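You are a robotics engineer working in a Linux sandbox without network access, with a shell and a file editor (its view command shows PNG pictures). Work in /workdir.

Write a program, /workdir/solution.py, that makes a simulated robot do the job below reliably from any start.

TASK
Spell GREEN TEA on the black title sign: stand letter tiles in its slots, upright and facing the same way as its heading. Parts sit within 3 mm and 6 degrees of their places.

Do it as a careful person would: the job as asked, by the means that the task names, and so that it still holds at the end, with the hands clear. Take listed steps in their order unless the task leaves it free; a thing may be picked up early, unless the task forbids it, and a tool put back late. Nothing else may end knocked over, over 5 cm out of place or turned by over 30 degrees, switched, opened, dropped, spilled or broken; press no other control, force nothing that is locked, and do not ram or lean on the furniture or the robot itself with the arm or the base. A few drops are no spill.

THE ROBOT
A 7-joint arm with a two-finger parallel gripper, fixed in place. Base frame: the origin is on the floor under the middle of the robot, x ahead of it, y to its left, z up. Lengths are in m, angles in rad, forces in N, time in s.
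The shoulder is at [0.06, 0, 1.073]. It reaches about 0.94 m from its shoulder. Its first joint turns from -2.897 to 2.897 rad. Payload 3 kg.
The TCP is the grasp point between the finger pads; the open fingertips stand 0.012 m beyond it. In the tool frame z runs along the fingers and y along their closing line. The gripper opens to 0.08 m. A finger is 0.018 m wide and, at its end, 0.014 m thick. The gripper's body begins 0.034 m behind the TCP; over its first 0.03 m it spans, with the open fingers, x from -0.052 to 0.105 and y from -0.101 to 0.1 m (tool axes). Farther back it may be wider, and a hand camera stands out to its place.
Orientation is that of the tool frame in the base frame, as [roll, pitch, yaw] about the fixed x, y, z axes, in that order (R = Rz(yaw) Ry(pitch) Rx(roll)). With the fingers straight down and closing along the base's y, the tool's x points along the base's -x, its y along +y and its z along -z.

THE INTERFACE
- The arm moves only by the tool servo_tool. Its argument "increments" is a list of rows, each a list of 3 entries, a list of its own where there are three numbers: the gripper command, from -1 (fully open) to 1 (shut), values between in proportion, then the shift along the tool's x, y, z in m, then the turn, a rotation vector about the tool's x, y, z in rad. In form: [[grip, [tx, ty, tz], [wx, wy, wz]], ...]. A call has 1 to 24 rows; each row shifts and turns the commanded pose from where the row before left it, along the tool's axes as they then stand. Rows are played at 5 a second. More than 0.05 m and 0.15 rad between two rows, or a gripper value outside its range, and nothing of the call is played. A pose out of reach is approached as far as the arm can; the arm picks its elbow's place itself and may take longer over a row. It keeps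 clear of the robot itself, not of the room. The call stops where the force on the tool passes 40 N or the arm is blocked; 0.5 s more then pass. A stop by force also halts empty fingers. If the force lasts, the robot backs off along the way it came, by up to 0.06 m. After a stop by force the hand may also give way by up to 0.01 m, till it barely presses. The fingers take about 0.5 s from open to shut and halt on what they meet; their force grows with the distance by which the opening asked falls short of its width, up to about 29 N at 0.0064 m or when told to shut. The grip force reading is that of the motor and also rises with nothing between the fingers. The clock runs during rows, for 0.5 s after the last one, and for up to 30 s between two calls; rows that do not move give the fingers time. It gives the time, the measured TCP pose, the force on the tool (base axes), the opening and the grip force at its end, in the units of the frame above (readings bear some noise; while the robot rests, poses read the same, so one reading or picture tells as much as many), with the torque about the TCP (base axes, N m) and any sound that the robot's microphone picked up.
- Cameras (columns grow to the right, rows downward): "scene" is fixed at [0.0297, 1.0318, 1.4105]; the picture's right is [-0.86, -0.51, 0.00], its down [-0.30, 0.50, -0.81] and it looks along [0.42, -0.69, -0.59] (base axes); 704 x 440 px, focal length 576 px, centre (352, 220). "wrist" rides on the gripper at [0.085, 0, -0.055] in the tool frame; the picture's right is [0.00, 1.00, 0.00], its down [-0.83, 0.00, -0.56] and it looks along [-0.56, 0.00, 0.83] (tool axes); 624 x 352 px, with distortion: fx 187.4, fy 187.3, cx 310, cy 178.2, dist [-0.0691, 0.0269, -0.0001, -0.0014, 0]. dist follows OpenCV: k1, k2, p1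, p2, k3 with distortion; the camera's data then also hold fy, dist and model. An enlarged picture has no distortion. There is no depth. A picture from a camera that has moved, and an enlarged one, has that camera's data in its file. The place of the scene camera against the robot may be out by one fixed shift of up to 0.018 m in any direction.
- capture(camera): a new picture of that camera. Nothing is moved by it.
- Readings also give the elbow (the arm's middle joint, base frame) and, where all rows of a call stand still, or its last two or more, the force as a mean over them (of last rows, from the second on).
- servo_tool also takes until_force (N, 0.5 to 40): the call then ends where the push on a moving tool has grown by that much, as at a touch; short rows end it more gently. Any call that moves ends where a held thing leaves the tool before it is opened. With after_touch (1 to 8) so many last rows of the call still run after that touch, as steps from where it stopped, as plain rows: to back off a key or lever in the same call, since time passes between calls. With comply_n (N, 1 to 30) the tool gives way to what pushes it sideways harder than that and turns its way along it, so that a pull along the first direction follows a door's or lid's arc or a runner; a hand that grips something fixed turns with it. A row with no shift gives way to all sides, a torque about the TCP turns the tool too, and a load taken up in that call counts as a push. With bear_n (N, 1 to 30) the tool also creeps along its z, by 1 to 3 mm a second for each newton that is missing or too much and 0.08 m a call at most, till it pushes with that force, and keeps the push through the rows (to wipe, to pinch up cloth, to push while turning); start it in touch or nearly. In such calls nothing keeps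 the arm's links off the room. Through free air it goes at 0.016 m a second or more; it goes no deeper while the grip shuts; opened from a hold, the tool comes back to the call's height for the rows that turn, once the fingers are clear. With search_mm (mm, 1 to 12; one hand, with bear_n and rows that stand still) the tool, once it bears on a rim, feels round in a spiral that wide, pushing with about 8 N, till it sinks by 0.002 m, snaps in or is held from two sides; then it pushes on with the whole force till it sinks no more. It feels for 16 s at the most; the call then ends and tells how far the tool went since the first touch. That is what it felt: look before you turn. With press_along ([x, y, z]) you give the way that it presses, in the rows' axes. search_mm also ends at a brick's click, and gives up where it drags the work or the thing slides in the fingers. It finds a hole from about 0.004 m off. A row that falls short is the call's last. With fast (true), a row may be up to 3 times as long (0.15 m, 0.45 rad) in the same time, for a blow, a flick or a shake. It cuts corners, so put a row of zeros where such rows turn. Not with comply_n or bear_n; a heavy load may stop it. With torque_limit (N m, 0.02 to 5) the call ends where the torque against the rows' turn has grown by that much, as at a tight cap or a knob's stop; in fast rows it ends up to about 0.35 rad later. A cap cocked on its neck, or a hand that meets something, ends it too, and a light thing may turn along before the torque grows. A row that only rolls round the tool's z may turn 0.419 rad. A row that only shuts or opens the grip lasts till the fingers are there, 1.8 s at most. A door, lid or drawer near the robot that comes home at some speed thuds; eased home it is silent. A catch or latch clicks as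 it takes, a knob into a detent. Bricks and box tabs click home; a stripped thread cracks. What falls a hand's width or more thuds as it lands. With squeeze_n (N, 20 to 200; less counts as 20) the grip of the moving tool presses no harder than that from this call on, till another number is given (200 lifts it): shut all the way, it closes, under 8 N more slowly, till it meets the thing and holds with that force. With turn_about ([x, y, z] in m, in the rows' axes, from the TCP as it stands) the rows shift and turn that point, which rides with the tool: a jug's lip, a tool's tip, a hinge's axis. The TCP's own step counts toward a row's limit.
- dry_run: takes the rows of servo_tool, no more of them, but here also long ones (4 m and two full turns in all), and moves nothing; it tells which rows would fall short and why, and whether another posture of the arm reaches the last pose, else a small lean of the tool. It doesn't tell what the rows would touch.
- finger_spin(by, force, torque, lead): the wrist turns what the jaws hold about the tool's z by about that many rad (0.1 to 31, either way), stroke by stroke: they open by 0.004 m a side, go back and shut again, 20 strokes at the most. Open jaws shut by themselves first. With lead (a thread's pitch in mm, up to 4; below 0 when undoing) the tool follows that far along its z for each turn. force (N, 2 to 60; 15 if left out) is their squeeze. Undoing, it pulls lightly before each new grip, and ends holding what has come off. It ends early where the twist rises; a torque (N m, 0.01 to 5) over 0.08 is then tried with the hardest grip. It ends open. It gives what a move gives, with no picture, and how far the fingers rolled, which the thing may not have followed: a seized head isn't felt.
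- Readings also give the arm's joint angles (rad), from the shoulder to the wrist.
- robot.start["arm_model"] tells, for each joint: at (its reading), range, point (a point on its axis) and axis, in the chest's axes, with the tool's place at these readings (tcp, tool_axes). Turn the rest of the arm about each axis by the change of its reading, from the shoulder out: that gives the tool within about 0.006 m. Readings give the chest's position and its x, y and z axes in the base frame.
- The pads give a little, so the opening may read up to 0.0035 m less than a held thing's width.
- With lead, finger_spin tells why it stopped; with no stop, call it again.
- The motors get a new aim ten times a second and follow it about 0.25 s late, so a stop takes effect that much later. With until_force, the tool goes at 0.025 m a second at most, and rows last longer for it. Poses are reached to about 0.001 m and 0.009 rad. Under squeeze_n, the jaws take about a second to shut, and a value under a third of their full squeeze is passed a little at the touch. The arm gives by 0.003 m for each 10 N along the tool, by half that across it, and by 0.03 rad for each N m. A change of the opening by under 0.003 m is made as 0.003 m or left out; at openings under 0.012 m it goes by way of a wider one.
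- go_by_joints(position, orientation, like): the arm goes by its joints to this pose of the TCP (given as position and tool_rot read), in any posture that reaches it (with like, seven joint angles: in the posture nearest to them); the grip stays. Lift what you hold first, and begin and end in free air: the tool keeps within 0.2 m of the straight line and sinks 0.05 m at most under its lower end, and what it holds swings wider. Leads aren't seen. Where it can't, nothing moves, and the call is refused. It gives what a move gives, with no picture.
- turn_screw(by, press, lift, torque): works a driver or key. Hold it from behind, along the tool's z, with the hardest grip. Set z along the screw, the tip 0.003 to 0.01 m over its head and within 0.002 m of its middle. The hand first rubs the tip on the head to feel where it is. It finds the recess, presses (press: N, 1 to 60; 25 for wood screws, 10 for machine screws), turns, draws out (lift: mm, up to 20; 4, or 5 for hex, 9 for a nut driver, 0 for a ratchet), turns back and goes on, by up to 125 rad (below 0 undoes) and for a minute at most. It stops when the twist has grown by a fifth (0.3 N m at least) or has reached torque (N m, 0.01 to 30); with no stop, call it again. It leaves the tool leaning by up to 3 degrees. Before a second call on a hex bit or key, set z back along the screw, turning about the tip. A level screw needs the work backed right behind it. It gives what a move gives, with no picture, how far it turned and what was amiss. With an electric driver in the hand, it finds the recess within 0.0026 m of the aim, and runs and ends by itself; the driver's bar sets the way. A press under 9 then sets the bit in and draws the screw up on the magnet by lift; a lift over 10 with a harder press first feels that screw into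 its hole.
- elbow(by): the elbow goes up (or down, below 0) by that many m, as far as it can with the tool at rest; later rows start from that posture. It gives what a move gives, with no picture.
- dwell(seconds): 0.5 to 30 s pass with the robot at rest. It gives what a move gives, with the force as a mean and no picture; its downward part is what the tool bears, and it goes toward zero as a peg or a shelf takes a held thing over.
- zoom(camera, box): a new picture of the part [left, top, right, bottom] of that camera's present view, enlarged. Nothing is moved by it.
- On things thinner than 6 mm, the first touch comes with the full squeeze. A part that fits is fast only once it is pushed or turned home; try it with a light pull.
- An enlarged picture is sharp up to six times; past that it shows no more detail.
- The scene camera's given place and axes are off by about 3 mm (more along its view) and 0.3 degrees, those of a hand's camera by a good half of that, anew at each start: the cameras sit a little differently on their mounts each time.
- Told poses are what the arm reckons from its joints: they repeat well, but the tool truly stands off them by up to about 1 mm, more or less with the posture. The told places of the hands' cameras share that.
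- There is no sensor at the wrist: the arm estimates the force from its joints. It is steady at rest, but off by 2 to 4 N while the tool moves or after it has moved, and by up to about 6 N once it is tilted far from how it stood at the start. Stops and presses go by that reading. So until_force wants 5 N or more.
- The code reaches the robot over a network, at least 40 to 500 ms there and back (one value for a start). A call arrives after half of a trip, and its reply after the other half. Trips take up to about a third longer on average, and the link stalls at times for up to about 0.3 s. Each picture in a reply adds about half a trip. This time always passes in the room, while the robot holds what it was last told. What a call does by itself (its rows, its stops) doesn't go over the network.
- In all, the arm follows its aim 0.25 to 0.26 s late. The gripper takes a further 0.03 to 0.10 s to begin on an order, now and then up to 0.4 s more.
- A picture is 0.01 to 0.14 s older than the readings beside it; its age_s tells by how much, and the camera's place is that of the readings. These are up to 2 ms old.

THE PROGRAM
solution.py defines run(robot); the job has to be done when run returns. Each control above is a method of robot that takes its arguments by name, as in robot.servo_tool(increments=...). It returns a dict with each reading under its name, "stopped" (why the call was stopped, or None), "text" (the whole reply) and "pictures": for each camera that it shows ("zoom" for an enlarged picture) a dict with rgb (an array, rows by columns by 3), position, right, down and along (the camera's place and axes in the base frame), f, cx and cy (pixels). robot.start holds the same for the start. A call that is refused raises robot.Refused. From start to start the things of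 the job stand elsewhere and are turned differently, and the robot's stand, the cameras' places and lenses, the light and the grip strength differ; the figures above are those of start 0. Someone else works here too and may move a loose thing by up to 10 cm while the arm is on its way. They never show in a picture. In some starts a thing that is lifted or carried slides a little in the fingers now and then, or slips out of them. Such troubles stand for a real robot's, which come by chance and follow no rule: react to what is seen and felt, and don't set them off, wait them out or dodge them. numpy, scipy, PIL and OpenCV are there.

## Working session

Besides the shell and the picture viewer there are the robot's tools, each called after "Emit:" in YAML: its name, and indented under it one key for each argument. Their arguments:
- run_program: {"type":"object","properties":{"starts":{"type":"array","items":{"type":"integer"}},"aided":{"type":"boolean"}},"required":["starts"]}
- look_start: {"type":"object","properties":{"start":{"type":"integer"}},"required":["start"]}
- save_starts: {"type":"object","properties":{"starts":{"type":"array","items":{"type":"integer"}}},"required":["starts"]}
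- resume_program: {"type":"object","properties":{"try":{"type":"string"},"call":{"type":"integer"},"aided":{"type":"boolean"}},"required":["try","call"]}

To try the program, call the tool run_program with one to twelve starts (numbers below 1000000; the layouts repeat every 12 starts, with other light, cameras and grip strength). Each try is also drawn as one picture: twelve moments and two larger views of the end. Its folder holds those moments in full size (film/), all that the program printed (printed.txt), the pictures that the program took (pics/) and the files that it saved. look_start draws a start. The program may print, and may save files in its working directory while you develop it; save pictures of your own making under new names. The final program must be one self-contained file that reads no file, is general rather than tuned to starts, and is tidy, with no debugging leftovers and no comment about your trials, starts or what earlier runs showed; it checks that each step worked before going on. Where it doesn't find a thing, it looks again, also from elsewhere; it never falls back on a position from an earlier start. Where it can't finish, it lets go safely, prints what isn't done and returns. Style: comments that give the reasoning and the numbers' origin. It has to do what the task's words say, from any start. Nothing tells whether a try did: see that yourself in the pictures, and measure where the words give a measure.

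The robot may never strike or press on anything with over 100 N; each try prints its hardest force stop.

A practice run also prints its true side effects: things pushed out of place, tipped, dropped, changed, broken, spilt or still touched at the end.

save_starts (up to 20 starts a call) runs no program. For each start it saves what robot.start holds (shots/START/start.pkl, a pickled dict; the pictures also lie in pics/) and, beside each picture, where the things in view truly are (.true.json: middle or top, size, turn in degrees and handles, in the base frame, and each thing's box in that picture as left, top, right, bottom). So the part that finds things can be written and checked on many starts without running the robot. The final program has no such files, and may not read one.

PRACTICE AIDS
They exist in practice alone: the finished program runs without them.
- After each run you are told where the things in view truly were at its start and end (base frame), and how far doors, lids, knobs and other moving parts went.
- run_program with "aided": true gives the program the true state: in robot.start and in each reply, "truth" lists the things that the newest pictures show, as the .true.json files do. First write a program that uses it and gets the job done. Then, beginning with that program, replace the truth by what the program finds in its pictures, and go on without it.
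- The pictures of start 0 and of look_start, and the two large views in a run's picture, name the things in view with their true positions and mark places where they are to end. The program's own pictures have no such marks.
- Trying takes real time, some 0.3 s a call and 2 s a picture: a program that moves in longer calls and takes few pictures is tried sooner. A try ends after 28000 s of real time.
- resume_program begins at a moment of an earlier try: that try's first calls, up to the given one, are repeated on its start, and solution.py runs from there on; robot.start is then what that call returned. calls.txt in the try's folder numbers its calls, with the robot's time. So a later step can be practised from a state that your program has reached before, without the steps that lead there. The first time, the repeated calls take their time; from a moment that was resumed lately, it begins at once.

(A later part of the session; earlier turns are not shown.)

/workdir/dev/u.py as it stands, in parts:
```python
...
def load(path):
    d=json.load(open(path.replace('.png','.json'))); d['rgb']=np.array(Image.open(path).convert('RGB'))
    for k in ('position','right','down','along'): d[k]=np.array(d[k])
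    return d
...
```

View /workdir/dev/m.png

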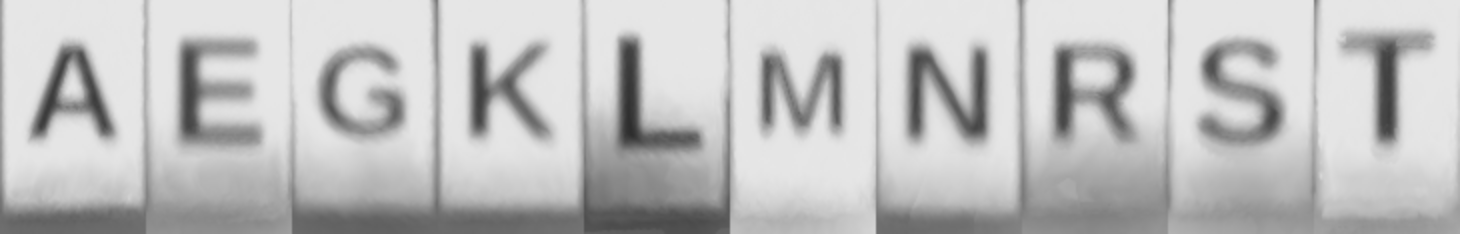

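```bash
cd /workdir && ls -la . src dev runs shots | head -120 && cat src/1_geometry.py
```

```text
.:
total 36
drwxr-xr-x  8 agent agent 4096 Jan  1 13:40 .
drwxr-xr-x 22 root  root  4096 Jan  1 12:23 ..
drwxr-xr-x  2 agent agent 4096 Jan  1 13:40 dev
drwxr-xr-x  2 agent agent 4096 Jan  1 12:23 pics
drwxr-xr-x 17 agent agent 4096 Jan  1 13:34 runs
drwxr-xr-x 26 agent agent 4096 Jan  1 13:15 shots
-rw-r--r--  1 agent agent 2774 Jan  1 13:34 solution.py
drwxr-xr-x  2 agent agent 4096 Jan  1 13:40 src
drwxr-xr-x  3 agent agent 4096 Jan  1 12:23 start0

dev:
total 16012
drwxr-xr-x 2 agent agent    4096 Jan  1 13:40 .
drwxr-xr-x 8 agent agent    4096 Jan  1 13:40 ..
-rw-r--r-- 1 agent agent    2426 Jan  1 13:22 base.py
-rw-r--r-- 1 agent agent 5062311 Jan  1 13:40 crops.pkl
-rw-r--r-- 1 agent agent  123150 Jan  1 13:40 m.png
-rw-r--r-- 1 agent agent  562525 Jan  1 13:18 m2.png
-rw-r--r-- 1 agent agent     433 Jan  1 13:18 mont.py
-rw-r--r-- 1 agent agent 3051316 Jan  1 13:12 scene0.png
-rw-r--r-- 1 agent agent 3042333 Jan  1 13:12 scene1.png
-rw-r--r-- 1 agent agent    1790 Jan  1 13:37 stats.py
-rw-r--r-- 1 agent agent    1990 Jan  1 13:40 t1.py
-rw-r--r-- 1 agent agent    2288 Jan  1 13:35 truth0.pkl
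-rw-r--r-- 1 agent agent    2449 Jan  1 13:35 truth1.pkl
-rw-r--r-- 1 agent agent    2449 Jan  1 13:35 truth10.pkl
-rw-r--r-- 1 agent agent    2449 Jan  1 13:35 truth11.pkl
-rw-r--r-- 1 agent agent    2197 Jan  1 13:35 truth2.pkl
-rw-r--r-- 1 agent agent    2288 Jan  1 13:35 truth3.pkl
-rw-r--r-- 1 agent agent    2288 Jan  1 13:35 truth4.pkl
-rw-r--r-- 1 agent agent    2705 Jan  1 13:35 truth5.pkl
-rw-r--r-- 1 agent agent    3135 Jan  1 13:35 truth6.pkl
-rw-r--r-- 1 agent agent    2449 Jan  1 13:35 truth7.pkl
-rw-r--r-- 1 agent agent    2288 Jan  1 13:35 truth8.pkl
-rw-r--r-- 1 agent agent    2160 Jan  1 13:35 truth9.pkl
-rw-r--r-- 1 agent agent     792 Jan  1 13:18 u.py
-rw-r--r-- 1 agent agent 1096910 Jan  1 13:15 w.png
-rw-r--r-- 1 agent agent 1769177 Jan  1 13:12 wrist0.png
-rw-r--r-- 1 agent agent 1601340 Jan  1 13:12 wrist1.png

runs:
total 68
drwxr-xr-x 17 agent agent 4096 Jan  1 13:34 .
drwxr-xr-x  8 agent agent 4096 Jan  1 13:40 ..
drwxr-xr-x  3 agent agent 4096 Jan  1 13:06 002_start1
drwxr-xr-x  4 agent agent 4096 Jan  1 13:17 004_start0
drwxr-xr-x  4 agent agent 4096 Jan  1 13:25 005_start6
drwxr-xr-x  4 agent agent 4096 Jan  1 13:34 006_start0
drwxr-xr-x  4 agent agent 4096 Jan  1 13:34 006_start1
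drwxr-xr-x  4 agent agent 4096 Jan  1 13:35 006_start10
drwxr-xr-x  4 agent agent 4096 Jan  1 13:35 006_start11
drwxr-xr-x  4 agent agent 4096 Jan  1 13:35 006_start2
drwxr-xr-x  4 agent agent 4096 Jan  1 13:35 006_start3
drwxr-xr-x  4 agent agent 4096 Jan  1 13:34 006_start4
drwxr-xr-x  4 agent agent 4096 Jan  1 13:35 006_start5
drwxr-xr-x  4 agent agent 4096 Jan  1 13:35 006_start6
drwxr-xr-x  4 agent agent 4096 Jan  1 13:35 006_start7
drwxr-xr-x  4 agent agent 4096 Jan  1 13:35 006_start8
drwxr-xr-x  4 agent agent 4096 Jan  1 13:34 006_start9

shots:
total 104
drwxr-xr-x 26 agent agent 4096 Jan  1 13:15 .
drwxr-xr-x  8 agent agent 4096 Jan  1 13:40 ..
drwxr-xr-x  3 agent agent 4096 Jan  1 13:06 0
drwxr-xr-x  3 agent agent 4096 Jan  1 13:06 1
drwxr-xr-x  3 agent agent 4096 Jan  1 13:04 10
drwxr-xr-x  3 agent agent 4096 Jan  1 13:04 11
drwxr-xr-x  3 agent agent 4096 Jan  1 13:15 12
drwxr-xr-x  3 agent agent 4096 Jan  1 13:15 13
drwxr-xr-x  3 agent agent 4096 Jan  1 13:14 14
drwxr-xr-x  3 agent agent 4096 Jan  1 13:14 15
drwxr-xr-x  3 agent agent 4096 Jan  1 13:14 16
drwxr-xr-x  3 agent agent 4096 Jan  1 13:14 17
drwxr-xr-x  3 agent agent 4096 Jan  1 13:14 18
drwxr-xr-x  3 agent agent 4096 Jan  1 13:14 19
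drwxr-xr-x  3 agent agent 4096 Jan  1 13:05 2
drwxr-xr-x  3 agent agent 4096 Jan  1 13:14 20
drwxr-xr-x  3 agent agent 4096 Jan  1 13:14 21
drwxr-xr-x  3 agent agent 4096 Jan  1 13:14 22
drwxr-xr-x  3 agent agent 4096 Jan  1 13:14 23
drwxr-xr-x  3 agent agent 4096 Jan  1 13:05 3
drwxr-xr-x  3 agent agent 4096 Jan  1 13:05 4
drwxr-xr-x  3 agent agent 4096 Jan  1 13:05 5
drwxr-xr-x  3 agent agent 4096 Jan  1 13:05 6
drwxr-xr-x  3 agent agent 4096 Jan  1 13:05 7
drwxr-xr-x  3 agent agent 4096 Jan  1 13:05 8
drwxr-xr-x  3 agent agent 4096 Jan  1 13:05 9

src:
total 32
drwxr-xr-x 2 agent agent  4096 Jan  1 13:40 .
drwxr-xr-x 8 agent agent  4096 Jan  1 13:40 ..
-rw-r--r-- 1 agent agent  6553 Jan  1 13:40 1_geometry.py
-rw-r--r-- 1 agent agent 15024 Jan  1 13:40 2_vision.py
"""Spell GREEN TEA with letter tiles in the slots of the title sign.

The wrist camera surveys the counter and finds the sign and the tiles by fitting
boxes to their outlines. Each tile is read, taken by its faces and measured in
the hand. Its slot is measured with the same camera from the same side, so the
error of the camera's mount drops out, as it must with 0.5 mm of play a side.
For slots beyond the arm's reach the sign is slid nearer, and back afterwards.

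Lengths are in m, angles in rad, forces in N. Frames are 4 x 4 matrices. A tile
and the sign have x to the reader's right, y away from the reader and z up.
"""
import itertools

import cv2
import numpy as np
from scipy import ndimage
from scipy.spatial.transform import Rotation

WORD = "GREENTEA"

# Measured sizes of the things.
COUNTER_Z = 0.800
TILE_HALF = np.array([0.018, 0.007, 0.029])
TILE_ROUNDING = 0.0015
RACK_FLOOR, RACK_TOP = 0.007, 0.016                # above the counter
SIGN_HALF = np.array([0.195, 0.031, 0.018])
SLOT_HALF = np.array([0.0185, 0.00755])
SLOT_DEPTH = 0.014
# Five slots and three, 42 mm apart and 20 mm more between the words. Seen from
# the heading the five are on the left, so this pattern also tells the front.
SLOT_X = np.array([-0.157, -0.115, -0.073, -0.031, 0.011, 0.073, 0.115, 0.157])

UP = np.array([0.0, 0.0, 1.0])
SIGNS = np.array(list(itertools.product((-1, 1), repeat=3)))


# ---------------------------------------------------------------- geometry

def frame(position=(0, 0, 0), axes=np.eye(3)):
    result = np.eye(4)
    result[:3, :3], result[:3, 3] = axes, position
    return result


def shift(x=0.0, y=0.0, z=0.0):
    return frame((x, y, z))


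def turn(x=0.0, y=0.0, z=0.0):
    return frame(axes=Rotation.from_rotvec((x, y, z)).as_matrix())


def inverse(f):
    return frame(-f[:3, :3].T @ f[:3, 3], f[:3, :3].T)


def apply(f, points):
    return np.asarray(points) @ f[:3, :3].T + f[:3, 3]


def rotation_vector(f):
    return Rotation.from_matrix(f[:3, :3]).as_rotvec()


def yaw_of(f):
    return np.arctan2(f[1, 0], f[0, 0])


def standing(x, y, z, yaw):
    return shift(x, y, z) @ turn(z=yaw)


def apart(a, b):
    """Distance and angle between two frames."""
    return np.linalg.norm(a[:3, 3] - b[:3, 3]), np.linalg.norm(rotation_vector(inverse(a) @ b))


def unit(v):
    return v / np.maximum(np.linalg.norm(v, axis=-1, keepdims=True), 1e-12)


def lattice(*ranges):
    """All points of a grid; each range is (first, last, count)."""
    axes = np.meshgrid(*[np.linspace(*r) for r in ranges], indexing="ij")
    return np.stack(axes, -1).reshape(-1, len(ranges))


class Box:
    """A cuboid with rounded edges, hidden below the height of its seat's rim."""

    def __init__(self, pose, half, rounding=0.0, rim=-np.inf):
        self.pose, self.half, self.rounding, self.rim = pose, half, rounding, rim

    @property
    def centre(self):
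        return self.pose[:3, 3]

    def corners(self, margin=0.0):
        points = apply(self.pose, SIGNS * (self.half + margin))
        points[:, 2] = np.maximum(points[:, 2], self.rim)
        return points

    def distance(self, points):
        """Distance of the points from the box, below zero inside it."""
        beyond = np.abs(apply(inverse(self.pose), points)) - self.half
        return np.linalg.norm(np.maximum(beyond, 0), axis=-1) + np.minimum(beyond.max(-1), 0)

    def hides(self, points, eye, margin=0.001):
        """Which of the points have the box between them and the eye."""
        back = inverse(self.pose)
        start = apply(back, eye)
        ray = apply(back, points) - start
        ray = np.where(np.abs(ray) < 1e-9, 1e-9, ray)
        a, b = (-self.half - margin - start) / ray, (self.half + margin - start) / ray
        enter, leave = np.minimum(a, b).max(-1), np.maximum(a, b).min(-1)
        return (enter < leave) & (enter < 1) & (leave > 0)

    def outline(self, eye, spacing):
        """Points of the silhouette seen from the eye, with outward and lengthwise directions."""
        inner, axes = self.half - self.rounding, self.pose[:3, :3]
        parts = []
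        for k, si, sj in itertools.product(range(3), (-1, 1), (-1, 1)):
            first, second = si * axes[:, (k + 1) % 3], sj * axes[:, (k + 2) % 3]
            middle = self.centre + first * inner[(k + 1) % 3] + second * inner[(k + 2) % 3]
            if (first @ (eye - middle) > 0) != (second @ (eye - middle) > 0):
                parts.append(edge_marks(middle, axes[:, k], inner[k], first + second, eye, spacing))
        points, outward, along = (np.concatenate(p) for p in zip(*parts))
        points = points + self.rounding * outward
        shown = points[:, 2] > self.rim + 0.002
        return points[shown], outward[shown], along[shown]


def edge_marks(middle, along, half_length, side, eye, spacing):
    """Points on an edge, clear of its ends, with the direction across it as the eye sees it."""
    reach = half_length - 0.001
    points = middle + np.linspace(-reach, reach, int(2 * reach / spacing) + 2)[:, None] * along
    across = unit(np.cross(along, eye - middle))
    across = across if across @ side > 0 else -across
    return points, np.tile(across, (len(points), 1)), np.tile(along, (len(points), 1))


class Tile(Box):
    def __init__(self, pose, rim=-np.inf):
        super().__init__(pose, TILE_HALF, TILE_ROUNDING, rim)
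        self.letter = None      # once it is read, the letter is on the -y face, top towards +z
        self.blank = set()      # the faces (-1, 1) that were seen to be blank

    @property
    def upright(self):
        return self.pose[2, 2] > np.cos(0.15)


class Sign(Box):
    def __init__(self, pose):
        super().__init__(pose, SIGN_HALF)

    @property
    def top(self):
        return self.centre[2] + SIGN_HALF[2]

    def seat(self, slot):
        """The frame of a tile that stands on the floor of this slot."""
        return self.pose @ shift(SLOT_X[slot], 0, SIGN_HALF[2] - SLOT_DEPTH + TILE_HALF[2])

    def slot_rims(self, slots, eye, spacing):
        """Points on the slots' rims, with the direction into the slot and along the rim."""
        axes, parts = self.pose[:3, :3], []
        for slot, k, side in itertools.product(slots, (0, 1), (-1, 1)):
            middle = apply(self.pose, (SLOT_X[slot], 0, SIGN_HALF[2])) + side * SLOT_HALF[k] * axes[:, k]
            parts.append(edge_marks(middle, axes[:, 1 - k], SLOT_HALF[1 - k] - 0.001,
                                    -side * axes[:, k], eye, spacing))
        return tuple(np.concatenate(p) for p in zip(*parts))
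```

```bash
cd /workdir && cat src/2_vision.py
```

```text
# ---------------------------------------------------------------- pictures

# The counter's teal relative to its green channel. Scaling every picture to it
# removes exposure and colour cast; the sign is then neutral at about 0.85.
COUNTER_COLOUR = np.array([0.63, 1.0, 1.02], np.float32)
# On that scale the weakest channel is over 1.6 on a tile and under 1.35 on oak or on the sign.
WHITE = 1.45


def camera_frame(data):
    axes = np.column_stack([data["right"], data["down"], data["along"]])
    return frame(data["position"], Rotation.from_matrix(axes).as_matrix())


class Picture:
    """A picture without distortion, with its camera and its pixel classes."""

    def __init__(self, data):
        camera = camera_frame(data)
        self.camera, self.eye, self.f = camera, camera[:3, 3], data["f"]
        # The given centre counts from the picture's corner, arrays from the first pixel's middle.
        lens = np.array([[self.f, 0, data["cx"] - 0.5], [0, self.f, data["cy"] - 0.5], [0, 0, 1]])
        self.matrix = lens @ inverse(camera)[:3]
        rgb = data["rgb"].astype(np.float32) + 2
        r, g, b = cv2.split(cv2.GaussianBlur(rgb, (0, 0), 1.2))
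        self.counter = (r < 0.79 * g) & (b > 0.85 * g) & (b < 1.22 * g) & (g > 25) & (g < 190)
        if self.counter.mean() > 0.03:
            rgb *= COUNTER_COLOUR / np.median(rgb[self.counter], axis=0)
        else:
            rgb /= 90   # the counter's usual green level
        self.rgb, self.whiteness = rgb, rgb.min(2)
        self.log_brightness = np.log(rgb.mean(2))
        self.redness = np.log(rgb[..., 0] / rgb[..., 1])
        r, g, b = cv2.split(cv2.GaussianBlur(rgb, (0, 0), 0.8))
        least = np.minimum(np.minimum(r, g), b)
        self.grey = (np.abs(np.log(r / b)) < 0.17) & (least < WHITE)
        white = (least > WHITE) & (least > 0.66 * r)
        ink = (g > 1.2 * r) & (g > 1.15 * b)
        self.tile = ndimage.binary_fill_holes(white | ink & ndimage.binary_dilation(white, iterations=3))
        self.open = np.ones(white.shape, bool)     # False where the hand is in the way

    def project(self, points):
        p = np.asarray(points) @ self.matrix[:, :3].T + self.matrix[:, 3]
        return p[..., :2] / np.maximum(p[..., 2:], 1e-3)

    def pixel_size(self, point):
        return (point - self.eye) @ self.camera[:3, 2] / self.f

    def sample(self, image, points):
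        """The image's values where the points lie, zero outside it."""
        uv = self.project(points)
        return ndimage.map_coordinates(image, [uv[..., 1], uv[..., 0]], np.float32, order=1)

    def shows(self, points):
        return self.sample(self.open, points) > 0.99

    def silhouette(self, points):
        mask = np.zeros(self.open.shape, np.uint8)
        if ((points - self.eye) @ self.camera[:3, 2]).min() > 0.005:
            hull = cv2.convexHull(np.round(16 * self.project(points)).astype(np.int32))
            cv2.fillConvexPoly(mask, hull, 1, shift=4)
        return mask > 0

    def plan(self, image, grid, z):
        """The image laid onto the grid at height z."""
        cells = np.array([[grid.step, 0, grid.low[0]], [0, grid.step, grid.low[1]], [0, 0, z], [0, 0, 1]])
        warp = self.matrix @ cells
        laid = cv2.warpPerspective(image.astype(np.float32), warp, grid.shape[::-1],
                                   flags=cv2.INTER_LINEAR | cv2.WARP_INVERSE_MAP)
        rows, columns = np.ogrid[:grid.shape[0], :grid.shape[1]]
        return laid * (warp[2, 0] * columns + warp[2, 1] * rows + warp[2, 2] > 0)


class Grid:
    """Square cells over the counter; arrays on it are indexed [y, x]."""

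    def __init__(self, low, high, step):
        self.low, self.step = np.asarray(low, float), step
        self.shape = tuple(int(n) + 1 for n in (np.asarray(high) - self.low)[::-1] / step)

    def points(self):
        rows, columns = np.indices(self.shape)
        return self.low + self.step * np.stack([columns, rows], -1)

    def lookup(self, values, points):
        cells = np.round((np.asarray(points)[..., :2] - self.low) / self.step).astype(int)
        return values[np.clip(cells[..., 1], 0, self.shape[0] - 1),
                      np.clip(cells[..., 0], 0, self.shape[1] - 1)]


def agreement(pictures, kind, grid, heights):
    """For each cell, the share of the sight lines through these heights that end on that kind of pixel."""
    hits, sights = np.zeros(grid.shape, np.float32), np.zeros(grid.shape, np.float32)
    for picture, z in itertools.product(pictures, heights):
        hits += picture.plan(getattr(picture, kind) & picture.open, grid, z)
        sights += picture.plan(picture.open, grid, z)
    return hits / np.maximum(sights, len(heights))


def rectangles(share, grid, half, ring, yaw_step, least):
    """Rectangles that are full inside and empty in a ring around, best first, as (x, y, yaw)."""
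    n = int(np.hypot(*(half[:2] + ring)) / grid.step) + 1
    y, x = np.mgrid[-n:n + 1, -n:n + 1] * grid.step
    best, best_yaw = np.zeros(grid.shape, np.float32), np.zeros(grid.shape)
    for yaw in np.arange(0, np.pi, yaw_step):
        beyond = np.maximum(np.abs(x * np.cos(yaw) + y * np.sin(yaw)) - half[0],
                            np.abs(y * np.cos(yaw) - x * np.sin(yaw)) - half[1])
        inside, around = beyond < -grid.step / 2, (beyond > grid.step / 2) & (beyond < ring)
        score = cv2.filter2D(share, -1, (inside / inside.sum() - 0.7 * around / around.sum()).astype(np.float32))
        best_yaw[score > best] = yaw
        best = np.maximum(best, score)
    peaks = (best > least) & (best == ndimage.maximum_filter(best, int(2 * half[1] / grid.step) + 1))
    order = np.argsort(-best[peaks])
    return np.column_stack([grid.points()[peaks], best_yaw[peaks]])[order]


# ---------------------------------------------------------------- fitting outlines

def find_steps(picture, image, marks, search, least):
    """How far outward of each mark the image falls most steeply; NaN where it falls by under least."""
    points, outward, along = marks
    pixel = picture.pixel_size(points)[:, None]
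    count = int(max(2 * search / np.median(pixel), 4)) + 4
    offsets = 0.5 * pixel * np.arange(-count, count + 1)
    lines = points[:, None] + offsets[..., None] * outward[:, None]
    profile = np.mean([picture.sample(image, lines + (k * pixel * along)[:, None]) for k in (-1.5, 0, 1.5)], 0)
    fall = -ndimage.gaussian_filter1d(profile, 1.6, axis=1, order=1)
    index = fall[:, 3:-3].argmax(1) + 3
    rows = np.arange(len(points))
    before, peak, after = (fall[rows, index + k] for k in (-1, 0, 1))
    # A blurred step is spread over some seven of these half-pixel samples.
    found = (7 * peak > least) & (peak >= before) & (peak >= after)
    found &= picture.shows(lines[:, 0]) & picture.shows(lines[:, -1])
    fraction = 0.5 * (after - before) / np.maximum(2 * peak - before - after, 1e-9)
    return np.where(found, offsets[rows, index] + 0.5 * pixel[:, 0] * fraction, np.nan)


def fit(box, pictures, edges, spread, searches, slack=0.0):
    """Moves the box till its edges lie on the pictures' edges; gives the share of marks that do.

    edges(picture) gives (image, marks, least step, weight) for the box as it stands.
    spread is how far it may plausibly shift and turn along its own axes, and slack
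    how far the pictures may disagree. A seventh unknown, the swell in pixels, takes
    up that bright things look a little wider than they are.
    """
    start, swell, share = box.pose, 0.0, 0.0
    stiffness = 1 / np.append(spread, 0.7) ** 2
    for search in searches:
        rows, misses, pixels, weights = [], [], [], []
        for picture in pictures:
            for image, marks, least, weight in edges(picture):
                marks = [m[picture.shows(marks[0])] for m in marks]
                if len(marks[0]):
                    pixel = picture.pixel_size(marks[0])
                    point, outward = apply(inverse(box.pose), marks[0]), marks[1] @ box.pose[:3, :3]
                    rows.append(np.column_stack([outward, np.cross(point, outward), pixel]))
                    misses.append(find_steps(picture, image, marks, search, least) - swell * pixel)
                    pixels.append(pixel)
                    weights.append(np.full(len(pixel), weight))
        if not rows:
            return 0.0
        rows, misses, pixels, weights = map(np.concatenate, (rows, misses, pixels, weights))
        found = np.isfinite(misses)
        if found.sum() < 12:
            return 0.0
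        rows, misses, noise, weights = rows[found], misses[found], pixels[found] + slack, weights[found]
        drift = inverse(start) @ box.pose
        so_far = np.concatenate([drift[:3, 3], rotation_vector(drift), [swell]])
        step = np.zeros(7)
        for width in (0.5 * search, 0.25 * search, 0.1 * search, 0.0):
            w = weights / (noise ** 2 * (1 + ((misses - rows @ step) / (width + 0.7 * noise)) ** 2) ** 2)
            step = np.linalg.solve((rows.T * w) @ rows + np.diag(stiffness),
                                   (rows.T * w) @ misses - stiffness * so_far)
        box.pose = box.pose @ shift(*step[:3]) @ turn(*step[3:6])
        swell += step[6]
        share = (np.abs(misses - rows @ step) < 1.2 * noise + 0.0002).sum() / len(found)
    return share


def unhidden(marks, eye, boxes, margin=0.001):
    keep = np.ones(len(marks[0]), bool)
    for box in boxes:
        keep &= ~box.hides(marks[0], eye, margin)
    return [m[keep] for m in marks]


def fit_tile(tile, pictures, others, spread, searches, slack=0.0):
    def edges(picture):
        marks = tile.outline(picture.eye, max(0.0015, 3 * picture.pixel_size(tile.centre)))
        marks = unhidden(marks, picture.eye, others)
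        # White on white gives no edge, so marks with another tile behind them are left out too.
        keep = np.ones(len(marks[0]), bool)
        for other in others:
            if isinstance(other, Tile):
                keep &= ~other.hides(2 * marks[0] - picture.eye, picture.eye)
        return [(picture.whiteness, [m[keep] for m in marks], 0.35, 1.0)]
    return fit(tile, pictures, edges, spread, searches, slack)


def fit_sign(sign, pictures, empty, others, spread, searches, slack=0.0):
    """The outline, grey against teal, finds the sign; the sharper rims of its empty slots settle it."""
    def edges(picture):
        spacing = max(0.002, 3 * picture.pixel_size(sign.centre))
        outline = unhidden(sign.outline(picture.eye, 2 * spacing), picture.eye, others, 0.002)
        result = [(picture.redness, outline, 0.15, 0.3)]
        if len(empty):
            rims = unhidden(sign.slot_rims(empty, picture.eye, spacing), picture.eye, others, 0.002)
            result.append((picture.log_brightness, rims, 0.12, 1.0))
        return result
    return fit(sign, pictures, edges, spread, searches, slack)


def whiteness_of(tile, pictures, others=()):
    """The share of the tile's body that shows white, in the median picture; None if it is out of view."""
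    points = apply(tile.pose, lattice((-0.7, 0.7, 4), (-0.4, 0.4, 2), (-0.8, 0.8, 6)) * TILE_HALF)
    points = points[points[:, 2] > tile.rim + 0.003]
    shares = []
    for picture in pictures:
        seen = unhidden([points[picture.shows(points)]], picture.eye, others, 0.0)[0]
        if len(seen) > len(points) / 3:
            shares.append(picture.sample(picture.tile, seen).mean())
    return np.median(shares) if shares else None


# ---------------------------------------------------------------- finding the sign and the tiles

# Pictures from different sides disagree by this much through the camera mount's error.
MOUNT_SLACK = 0.0007
LEVEL = 0.002       # how far a thing that stands on the counter may seem to tilt


def slot_contrast(sign, pictures, x):
    """How unlike the sign's plain top the middle line looks at x, in the picture where it does least."""
    middle = apply(sign.pose, lattice((x - 0.006, x + 0.006, 5), (-0.004, 0.004, 3), (0.018, 0.018, 1)))
    beside = apply(sign.pose, lattice((-0.15, 0.15, 15), (-0.022, 0.022, 2), (0.018, 0.018, 1)))
    contrasts = []
    for picture in pictures:
        if picture.shows(middle).all() and picture.shows(beside).sum() > 8:
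            plain = np.median(picture.sample(picture.log_brightness, beside[picture.shows(beside)]))
            contrasts.append(np.abs(picture.sample(picture.log_brightness, middle) - plain).mean())
    return min(contrasts, default=np.nan)


def find_sign(pictures, low, high, before=None):
    """The sign, or None. One that was seen before keeps its front: it was only moved a little."""
    grid = Grid(low, high, 0.004)
    share = agreement(pictures, "grey", grid, [COUNTER_Z + 2 * SIGN_HALF[2]])
    spread = [0.02, 0.02, 0.003, LEVEL, LEVEL, 0.1]
    for x, y, yaw in rectangles(share, grid, SIGN_HALF, 0.025, np.radians(3), 0.35)[:4]:
        sign = Sign(standing(x, y, COUNTER_Z + SIGN_HALF[2], yaw))
        if fit_sign(sign, pictures, [], [], spread, (0.015, 0.008, 0.004), MOUNT_SLACK) < 0.35:
            continue
        # The space between the words lies at x = 0.04; at x = -0.04 there is a slot.
        evidence = slot_contrast(sign, pictures, -0.04) - slot_contrast(sign, pictures, 0.04)
        if before is not None and not abs(evidence) > 0.3:
            evidence = sign.pose[:3, 0] @ before.pose[:3, 0]
        if abs(evidence) > 0.12:
            sign.pose = sign.pose @ turn(z=0.0 if evidence > 0 else np.pi)
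            fit_sign(sign, pictures, range(len(WORD)), [], spread, (0.003, 0.002), MOUNT_SLACK)
            return sign
    return None


def find_standing_tiles(pictures, low, high, known):
    """Tiles that stand on the counter or in a rack, other than the known boxes.

    Every sight line through a standing tile ends on white, from its foot to its top.
    Cells for which that holds in all pictures make up its footprint.
    """
    grid, found = Grid(low, high, 0.002), []
    for foot, rim in ((0.0, 0.0), (RACK_FLOOR, RACK_TOP)):
        heights = COUNTER_Z + np.linspace(rim + 0.004, foot + 2 * TILE_HALF[2] - 0.003, 3)
        share = agreement(pictures, "tile", grid, heights) ** 3
        for x, y, yaw in rectangles(share, grid, TILE_HALF, 0.008, np.radians(7.5), 0.4)[:30]:
            found.append(Tile(standing(x, y, COUNTER_Z + foot + TILE_HALF[2], yaw), COUNTER_Z + rim))
    spread = [0.005, 0.005, 0.0007, LEVEL, LEVEL, 0.15]
    scores = []
    for tile in found:
        others = known + [t for t in found if 0.025 < np.linalg.norm(t.centre - tile.centre) < 0.15]
        share = fit_tile(tile, pictures, others, spread, (0.005, 0.003, 0.002), MOUNT_SLACK)
        scores.append(share * (whiteness_of(tile, pictures, known) or 0.0) ** 2)
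    tiles = []
    for k in np.argsort(scores)[::-1]:
        inner = found[k].corners(-0.004)
        if scores[k] > 0.45 and all(t.distance(np.vstack([inner, found[k].centre])).min() > 0 for t in known + tiles):
            tiles.append(found[k])
            found[k].score = scores[k]
    return tiles
```

```bash
cd /workdir && cat dev/base.py dev/u.py dev/t1.py dev/mont.py; diff dev/base.py solution.py
```

```text
import numpy as np, pickle, time
from scipy.spatial.transform import Rotation as Rot
SH=np.array([0.06,0,1.073]); UP=np.array([0,0,1.])
def rot(v): return Rot.from_rotvec(v).as_matrix()
def rv(R): return Rot.from_matrix(R).as_rotvec()
def down(yaw):
    x=np.array([np.cos(yaw),np.sin(yaw),0.]); z=np.array([0,0,-1.])
    return np.column_stack([x,np.cross(z,x),z])
def split(p,R):
    ax=np.cross(-UP,R[:,2]); s=np.linalg.norm(ax); tilt=ax/max(s,1e-9)*np.arctan2(s,-R[2,2])
    x=rot(-tilt)@R[:,0]; az=np.arctan2(p[1],p[0]-SH[0])
    w=(az-np.arctan2(x[1],x[0])+np.pi+3.927)%(2*np.pi)-3.927
    return tilt,az-w+np.pi,w
class Arm:
    def __init__(s,robot):
        s.r=robot; s.g=-1; s.log=[]; s.take(robot.start); s.sync()
    def sync(s): s.cp,s.cR=s.p.copy(),s.R.copy()
    def take(s,rep):
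        s.last=rep; s.log.append(rep)
        s.p=np.array(rep['position']); s.R=Rot.from_euler('xyz',rep['tool_rot']).as_matrix()
        return rep
    def rows(s,p,R,step=0.04,turn=0.12):
        p=np.array(p,float); t0,y0,_=split(s.cp,s.cR); t1,y1,_=split(p,R)
        n=max(1,int(np.ceil(max(np.linalg.norm(p-s.cp)/step,(abs(y1-y0)+np.linalg.norm(t1-t0))/turn))))
        out=[]; pa,Ra=s.cp,s.cR
        for t in np.arange(1,n+1)/n:
            pb=s.cp+t*(p-s.cp); Rb=rot(t0+t*(t1-t0))@down(y0+t*(y1-y0))
            out.append([s.g,(Ra.T@(pb-pa)).tolist(),rv(Ra.T@Rb).tolist()]); pa,Ra=pb,Rb
        return out
    def move(s,p,R=None,step=0.04,rest=2,turn=0.12,**kw):
        R=s.cR if R is None else R
        rows=s.rows(p,R,step,turn)+[[s.g,[0,0,0],[0,0,0]]]*rest
        for i in range(0,len(rows),24):
            rep=s.take(s.r.servo_tool(increments=rows[i:i+24],**kw))
            if rep['stopped']: break
        s.cp,s.cR=np.array(p,float),R
        print('move',np.round(p,4),'err',np.round(1000*(s.p-p),1),np.round(1000*rv(s.R@R.T),1),rep['stopped'],rep['force'],rep['wrist_torque'],rep['grip_width'],np.round(rep['joint angles'],2),rep['clock'])
        if rep['stopped']: s.sync()
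        return rep
    def grip(s,w,**kw):
        s.g=float(1-2*w/0.08)
        rep=s.take(s.r.servo_tool(increments=[[s.g,[0,0,0],[0,0,0]]],**kw))
        print('grip',w,rep['grip_width'],rep['gripper_force'],rep['force'],rep['position'],rep['clock'])
        return rep
    def zoom(s,box,cam='wrist',tag=''):
        rep=s.r.zoom(camera=cam,box=list(box)); rep['tag']=tag; rep['arm']=(s.p,s.R); s.log.append(rep); return rep
import json, numpy as np, cv2, pickle
from PIL import Image
def load(path):
    d=json.load(open(path.replace('.png','.json'))); d['rgb']=np.array(Image.open(path).convert('RGB'))
    for k in ('position','right','down','along'): d[k]=np.array(d[k])
    return d
def proj(c,P):
    Q=(np.asarray(P)-c['position']); x=Q@c['right']; y=Q@c['down']; z=Q@c['along']
    x=x/z;y=y/z
    if 'dist' in c:
        k1,k2,p1,p2,k3=c['dist']; r2=x*x+y*y; s=1+k1*r2+k2*r2*r2
        x,y=x*s+2*p1*x*y+p2*(r2+2*x*x), y*s+p1*(r2+2*y*y)+2*p2*x*y
    return np.stack([c['f']*x+c['cx'],c.get('fy',c['f'])*y+c['cy']],-1)
def rect(c,o,ex,ey,us,vs,off=0.5):
    P=o+us[None,:,None]*ex+vs[:,None,None]*ey
    uv=(proj(c,P)-off).astype(np.float32)
    return cv2.remap(c['rgb'],uv[...,0],uv[...,1],cv2.INTER_LINEAR)
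import sys,pickle,time
exec(open('/workdir/src/1_geometry.py').read()+open('/workdir/src/2_vision.py').read())
np.set_printoptions(precision=1,suppress=True,linewidth=200)
crops={}
for s in range(12):
    L=pickle.load(open(f'/workdir/runs/006_start{s}/log.pkl','rb')); T=pickle.load(open(f'/workdir/dev/truth{s}.pkl','rb'))
    t0=time.time()
    P=[Picture(r['pictures']['zoom']) for r in L if r.get('tag')=='survey']; t1=time.time()
    sign=find_sign(P,(-0.1,-0.2),(1.05,1.0)); t2=time.time()
    tiles=find_standing_tiles(P,(-0.1,-0.2),(1.05,1.0),[sign] if sign else []); t3=time.time()
    ts=[t for t in T if t['name']=='title sign'][0]
    print(s,'sign',None if sign is None else (1000*(sign.centre-ts['centre']),round((np.degrees(yaw_of(sign.pose))-ts['yaw']+180)%360-180,1)),len(tiles),np.array([t1-t0,t2-t1,t3-t2]))
    TT=[t for t in T if t['name'].startswith('letter')]; E=[]
    for t in tiles:
        k=min(TT,key=lambda x:np.linalg.norm(t.centre-x['centre'])); e=1000*(t.centre-k['centre']); dy=(np.degrees(yaw_of(t.pose))-k['yaw']+90)%180-90
        if np.abs(e).max()>3.5 or abs(dy)>3: print('    ',k['name'],e,round(dy,1),round(t.score,2))
        else:
            E.append([*e,dy,t.score])
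            if abs((np.degrees(yaw_of(t.pose))-k['yaw']+180)%360-180)>90: t.pose=t.pose@turn(z=np.pi)
            for p in P:
                v=unit(p.eye-t.centre)@-t.pose[:3,1]
                pts=apply(t.pose,lattice((-.018,.018,73),(-.007,-.007,1),(.029,-.029,117)))
                if v>0.5 and p.shows(pts).all():
                    crops.setdefault(k['name'][7],[]).append(p.sample(p.rgb[...,0],pts).reshape(73,117).T)
    E=np.array(E); print('     mean',E.mean(0)[:4],'sd',E.std(0)[:4],'minscore',round(E[:,4].min(),2))
M=np.hstack([np.median([c/np.percentile(c,80) for c in crops[k]],0) for k in sorted(crops)])
pickle.dump(crops,open('/workdir/dev/crops.pkl','wb'))
cv2.imwrite('/workdir/dev/m.png',cv2.resize(np.clip(M*230,0,255).astype(np.uint8),None,fx=2,fy=2))
import sys, numpy as np
from PIL import Image, ImageDraw
out=sys.argv[1]; cols=int(sys.argv[2]); fs=sys.argv[3:]
ims=[Image.open(f).convert('RGB') for f in fs]
w=max(i.width for i in ims); h=max(i.height for i in ims)
rows=(len(ims)+cols-1)//cols
M=Image.new('RGB',(w*cols,h*rows))
for k,i in enumerate(ims):
    ImageDraw.Draw(i).text((3,3),fs[k].split('/')[-1],fill=(255,255,0))
    M.paste(i,((k%cols)*w,(k//cols)*h))
M.save(out)
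46a47,56
> 
> def run(robot):
>     import builtins
>     a=Arm(robot)
>     a.move(np.r_[a.cp[:2],max(a.cp[2],1.1)],rest=0)
>     for az in np.radians([-8,9,26,43,60,77,94]):
>         p=np.array([0.06+0.57*np.cos(az),0.57*np.sin(az),1.12])
>         a.move(p,down(az+np.pi),rest=1)
>         a.zoom([110,0,510,225],tag='survey')
>     pickle.dump(a.log,open('log.pkl','wb'))
```

View /workdir/start0/pics/000_scene.png

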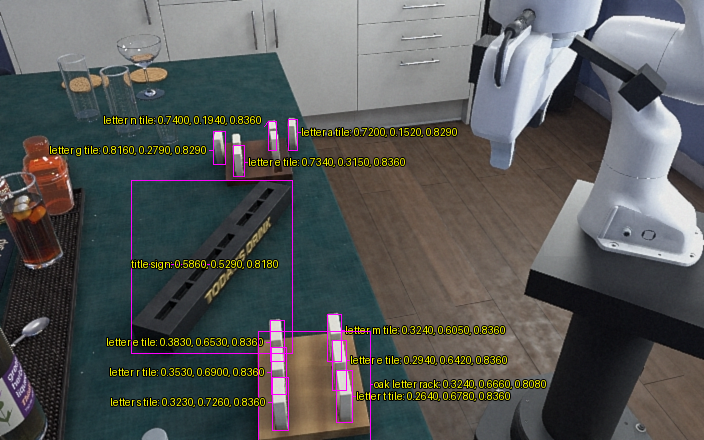

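```bash
cd /workdir && ls runs/006_start2 runs/006_start2/* | head -60; cat runs/006_start2/calls.txt | head; python -c "
import pickle
T=pickle.load(open('dev/truth2.pkl','rb'))
for t in T: print(t)
L=pickle.load(open('runs/006_start2/log.pkl','rb'))
print(L[0].keys()); print(L[0]['arm_model']); print(L[0]['pictures'].keys()); print({k:v for k,v in L[0]['pictures']['scene'].items() if k!='rgb'}); print({k:v for k,v in L[0]['pictures']['wrist'].items() if k!='rgb'})
print(L[1]['text'])
"
```

```text
runs/006_start2/calls.txt
runs/006_start2/film.png
runs/006_start2/log.pkl
runs/006_start2/printed.txt
runs/006_start2/solution.py

runs/006_start2:
calls.txt
film
film.png
log.pkl
pics
printed.txt
solution.py

runs/006_start2/film:
00_0s.png
01_0s.png
02_6s.png
03_6s.png
04_6s.png
05_11s.png
06_11s.png
07_18s.png
08_18s.png
09_18s.png
10_19s.png
11_19s.png

runs/006_start2/pics:
000_scene.json
000_scene.png
000_wrist.json
000_wrist.png
003_zoom.json
003_zoom.png
006_zoom.json
006_zoom.png
008_zoom.json
008_zoom.png
010_zoom.json
010_zoom.png
013_zoom.json
013_zoom.png
015_zoom.json
015_zoom.png
018_zoom.json
018_zoom.png
1 0.9 s servo_tool
2 3.7 s servo_tool
3 3.9 s zoom
4 6.0 s servo_tool
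5 6.3 s zoom
6 8.5 s servo_tool
7 8.8 s zoom
8 10.9 s servo_tool
9 11.2 s zoom
10 13.3 s servo_tool
{'name': 'title sign', 'centre': [0.712, 0.446, 0.818], 'size': [0.39, 0.062, 0.036], 'yaw': -122.0, 'tilt': 0, 'foot_top_z': [0.8, 0.836]}
{'name': 'letter g tile', 'centre': [0.863, 0.282, 0.836], 'size': [0.036, 0.014, 0.058], 'yaw': -43.0, 'tilt': 0, 'foot_top_z': [0.807, 0.865]}
{'name': 'letter r tile', 'centre': [0.392, 0.714, 0.836], 'size': [0.036, 0.014, 0.058], 'yaw': -66.0, 'tilt': 0, 'foot_top_z': [0.807, 0.865]}
{'name': 'letter e tile', 'centre': [0.323, 0.683, 0.836], 'size': [0.036, 0.014, 0.058], 'yaw': -66.0, 'tilt': 0, 'foot_top_z': [0.807, 0.865]}
{'name': 'letter e tile', 'centre': [0.411, 0.672, 0.836], 'size': [0.036, 0.014, 0.058], 'yaw': -66.0, 'tilt': 0, 'foot_top_z': [0.807, 0.865]}
{'name': 'letter n tile', 'centre': [0.812, 0.227, 0.836], 'size': [0.036, 0.014, 0.058], 'yaw': -43.0, 'tilt': 0, 'foot_top_z': [0.807, 0.865]}
{'name': 'letter t tile', 'centre': [0.303, 0.726, 0.836], 'size': [0.036, 0.014, 0.058], 'yaw': -66.0, 'tilt': 0, 'foot_top_z': [0.807, 0.865]}
{'name': 'letter e tile', 'centre': [0.795, 0.346, 0.836], 'size': [0.036, 0.014, 0.058], 'yaw': -43.0, 'tilt': 0, 'foot_top_z': [0.807, 0.865]}
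{'name': 'letter a tile', 'centre': [0.743, 0.291, 0.836], 'size': [0.036, 0.014, 0.058], 'yaw': -43.0, 'tilt': 0, 'foot_top_z': [0.807, 0.865]}
{'name': 'letter k tile', 'centre': [0.777, 0.259, 0.836], 'size': [0.036, 0.014, 0.058], 'yaw': -43.0, 'tilt': 0, 'foot_top_z': [0.807, 0.865]}
{'name': 'walnut letter rack', 'centre': [0.803, 0.287, 0.808], 'size': [0.152, 0.13, 0.016], 'yaw': -43.0, 'tilt': 0, 'foot_top_z': [0.8, 0.816]}
{'name': 'letter l tile', 'centre': [0.829, 0.314, 0.836], 'size': [0.036, 0.014, 0.058], 'yaw': -43.0, 'tilt': 0, 'foot_top_z': [0.807, 0.865]}
{'name': 'letter m tile', 'centre': [0.342, 0.64, 0.836], 'size': [0.036, 0.014, 0.058], 'yaw': -66.0, 'tilt': 0, 'foot_top_z': [0.807, 0.865]}
{'name': 'oak letter rack', 'centre': [0.357, 0.699, 0.808], 'size': [0.152, 0.13, 0.016], 'yaw': -66.0, 'tilt': 0, 'foot_top_z': [0.8, 0.816]}
{'name': 'letter s tile', 'centre': [0.373, 0.757, 0.836], 'size': [0.036, 0.014, 0.058], 'yaw': -66.0, 'tilt': 0, 'foot_top_z': [0.807, 0.865]}
{'name': 'bottle cap', 'centre': [0.425, 0.869, 0.916], 'size': [0.023, 0.023, 0.033], 'yaw': -35.0, 'tilt': 0, 'foot_top_z': [0.899, 0.932]}
dict_keys(['stopped', 'text', 'clock', 'position', 'tool_rot', 'force', 'wrist_torque', 'grip_width', 'gripper_force', 'joint angles', 'elbow', 'chest position', 'chest axes', 'truth', 'pictures', 'arm_model'])
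{'at': [0.40509, -0.62308, 0.03368, 2.57419, 0.02147, 1.19014, 0.42481], 'range': [[-2.86234, 2.86234], [-1.72788, 1.72788], [-2.86234, 2.86234], [0.10472, 3.03687], [-2.86234, 2.86234], [-0.57596, 3.12414], [-3.64774, 2.07694]], 'point': [[0.06, 0.0, 0.0], [0.06, 0.0, 0.0], [-0.1095, -0.0727, 0.2566], [-0.049, -0.0437, 0.3047], [0.303, 0.1173, 0.2387], [0.303, 0.1173, 0.2387], [0.3832, 0.1536, 0.1317]], 'axis': [[0.0, 0.0, 1.0], [-0.3941, 0.9191, 0.0], [-0.5363, -0.23, 0.8121], [-0.419, 0.9078, -0.0196], [0.846, 0.3824, -0.3714], [-0.4118, 0.9113, 0.0002], [0.0, 0.0002, -1.0]], 'slides': [False, False, False, False, False, False, False], 'tcp': [0.3832, 0.1536, 0.0317], 'tool_axes': [[-1.0, 0.0004, 0.0], [0.0004, 1.0, 0.0002], [0.0, 0.0002, -1.0]]}
dict_keys(['scene', 'wrist'])
{'position': array([-0.1159,  0.68  ,  1.5239]), 'right': array([-0.3905, -0.9206,  0.    ]), 'down': array([-0.6211,  0.2635, -0.7381]), 'along': array([ 0.6795, -0.2883, -0.6747]), 'f': 496.5, 'cx': 352.0, 'cy': 220.0, 'age_s': 0.108}
{'position': array([0.2972, 0.1533, 1.159 ]), 'right': array([5.e-04, 1.e+00, 1.e-03]), 'down': array([ 0.8273, -0.0009,  0.5616]), 'along': array([ 5.616e-01,  7.000e-04, -8.273e-01]), 'f': 187.4, 'cx': 310.0, 'cy': 178.2, 'fy': 187.3, 'dist': array([-0.0691,  0.0269, -0.0001, -0.0014,  0.    ]), 'model': 'radial', 'age_s': 0.049}
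clock: 0.9
position: [0.3833, 0.1536, 1.1047]
tool_rot: [-3.141, 0.0, -3.141]
force: [-0.1, -0.1, 0.0]
mean force: [-0.02, 0.01, 0.01]
wrist_torque: [0.0, -0.01, 0.0]
grip_width: 0.0799
gripper_force: 0.0
joint angles: [0.405, -0.623, 0.033, 2.574, 0.021, 1.19, 0.424]
elbow: [-0.049, -0.0439, 1.378]
joints allow a turn about the tool's z of: [1.92, -5.061]
chest position: [-0.0001, -0.0001, 1.0727]
chest axes: [[1.0, 0.0, 0.0], [0.0, 1.0, 0.0], [0.0, 0.0, 1.0]]
```

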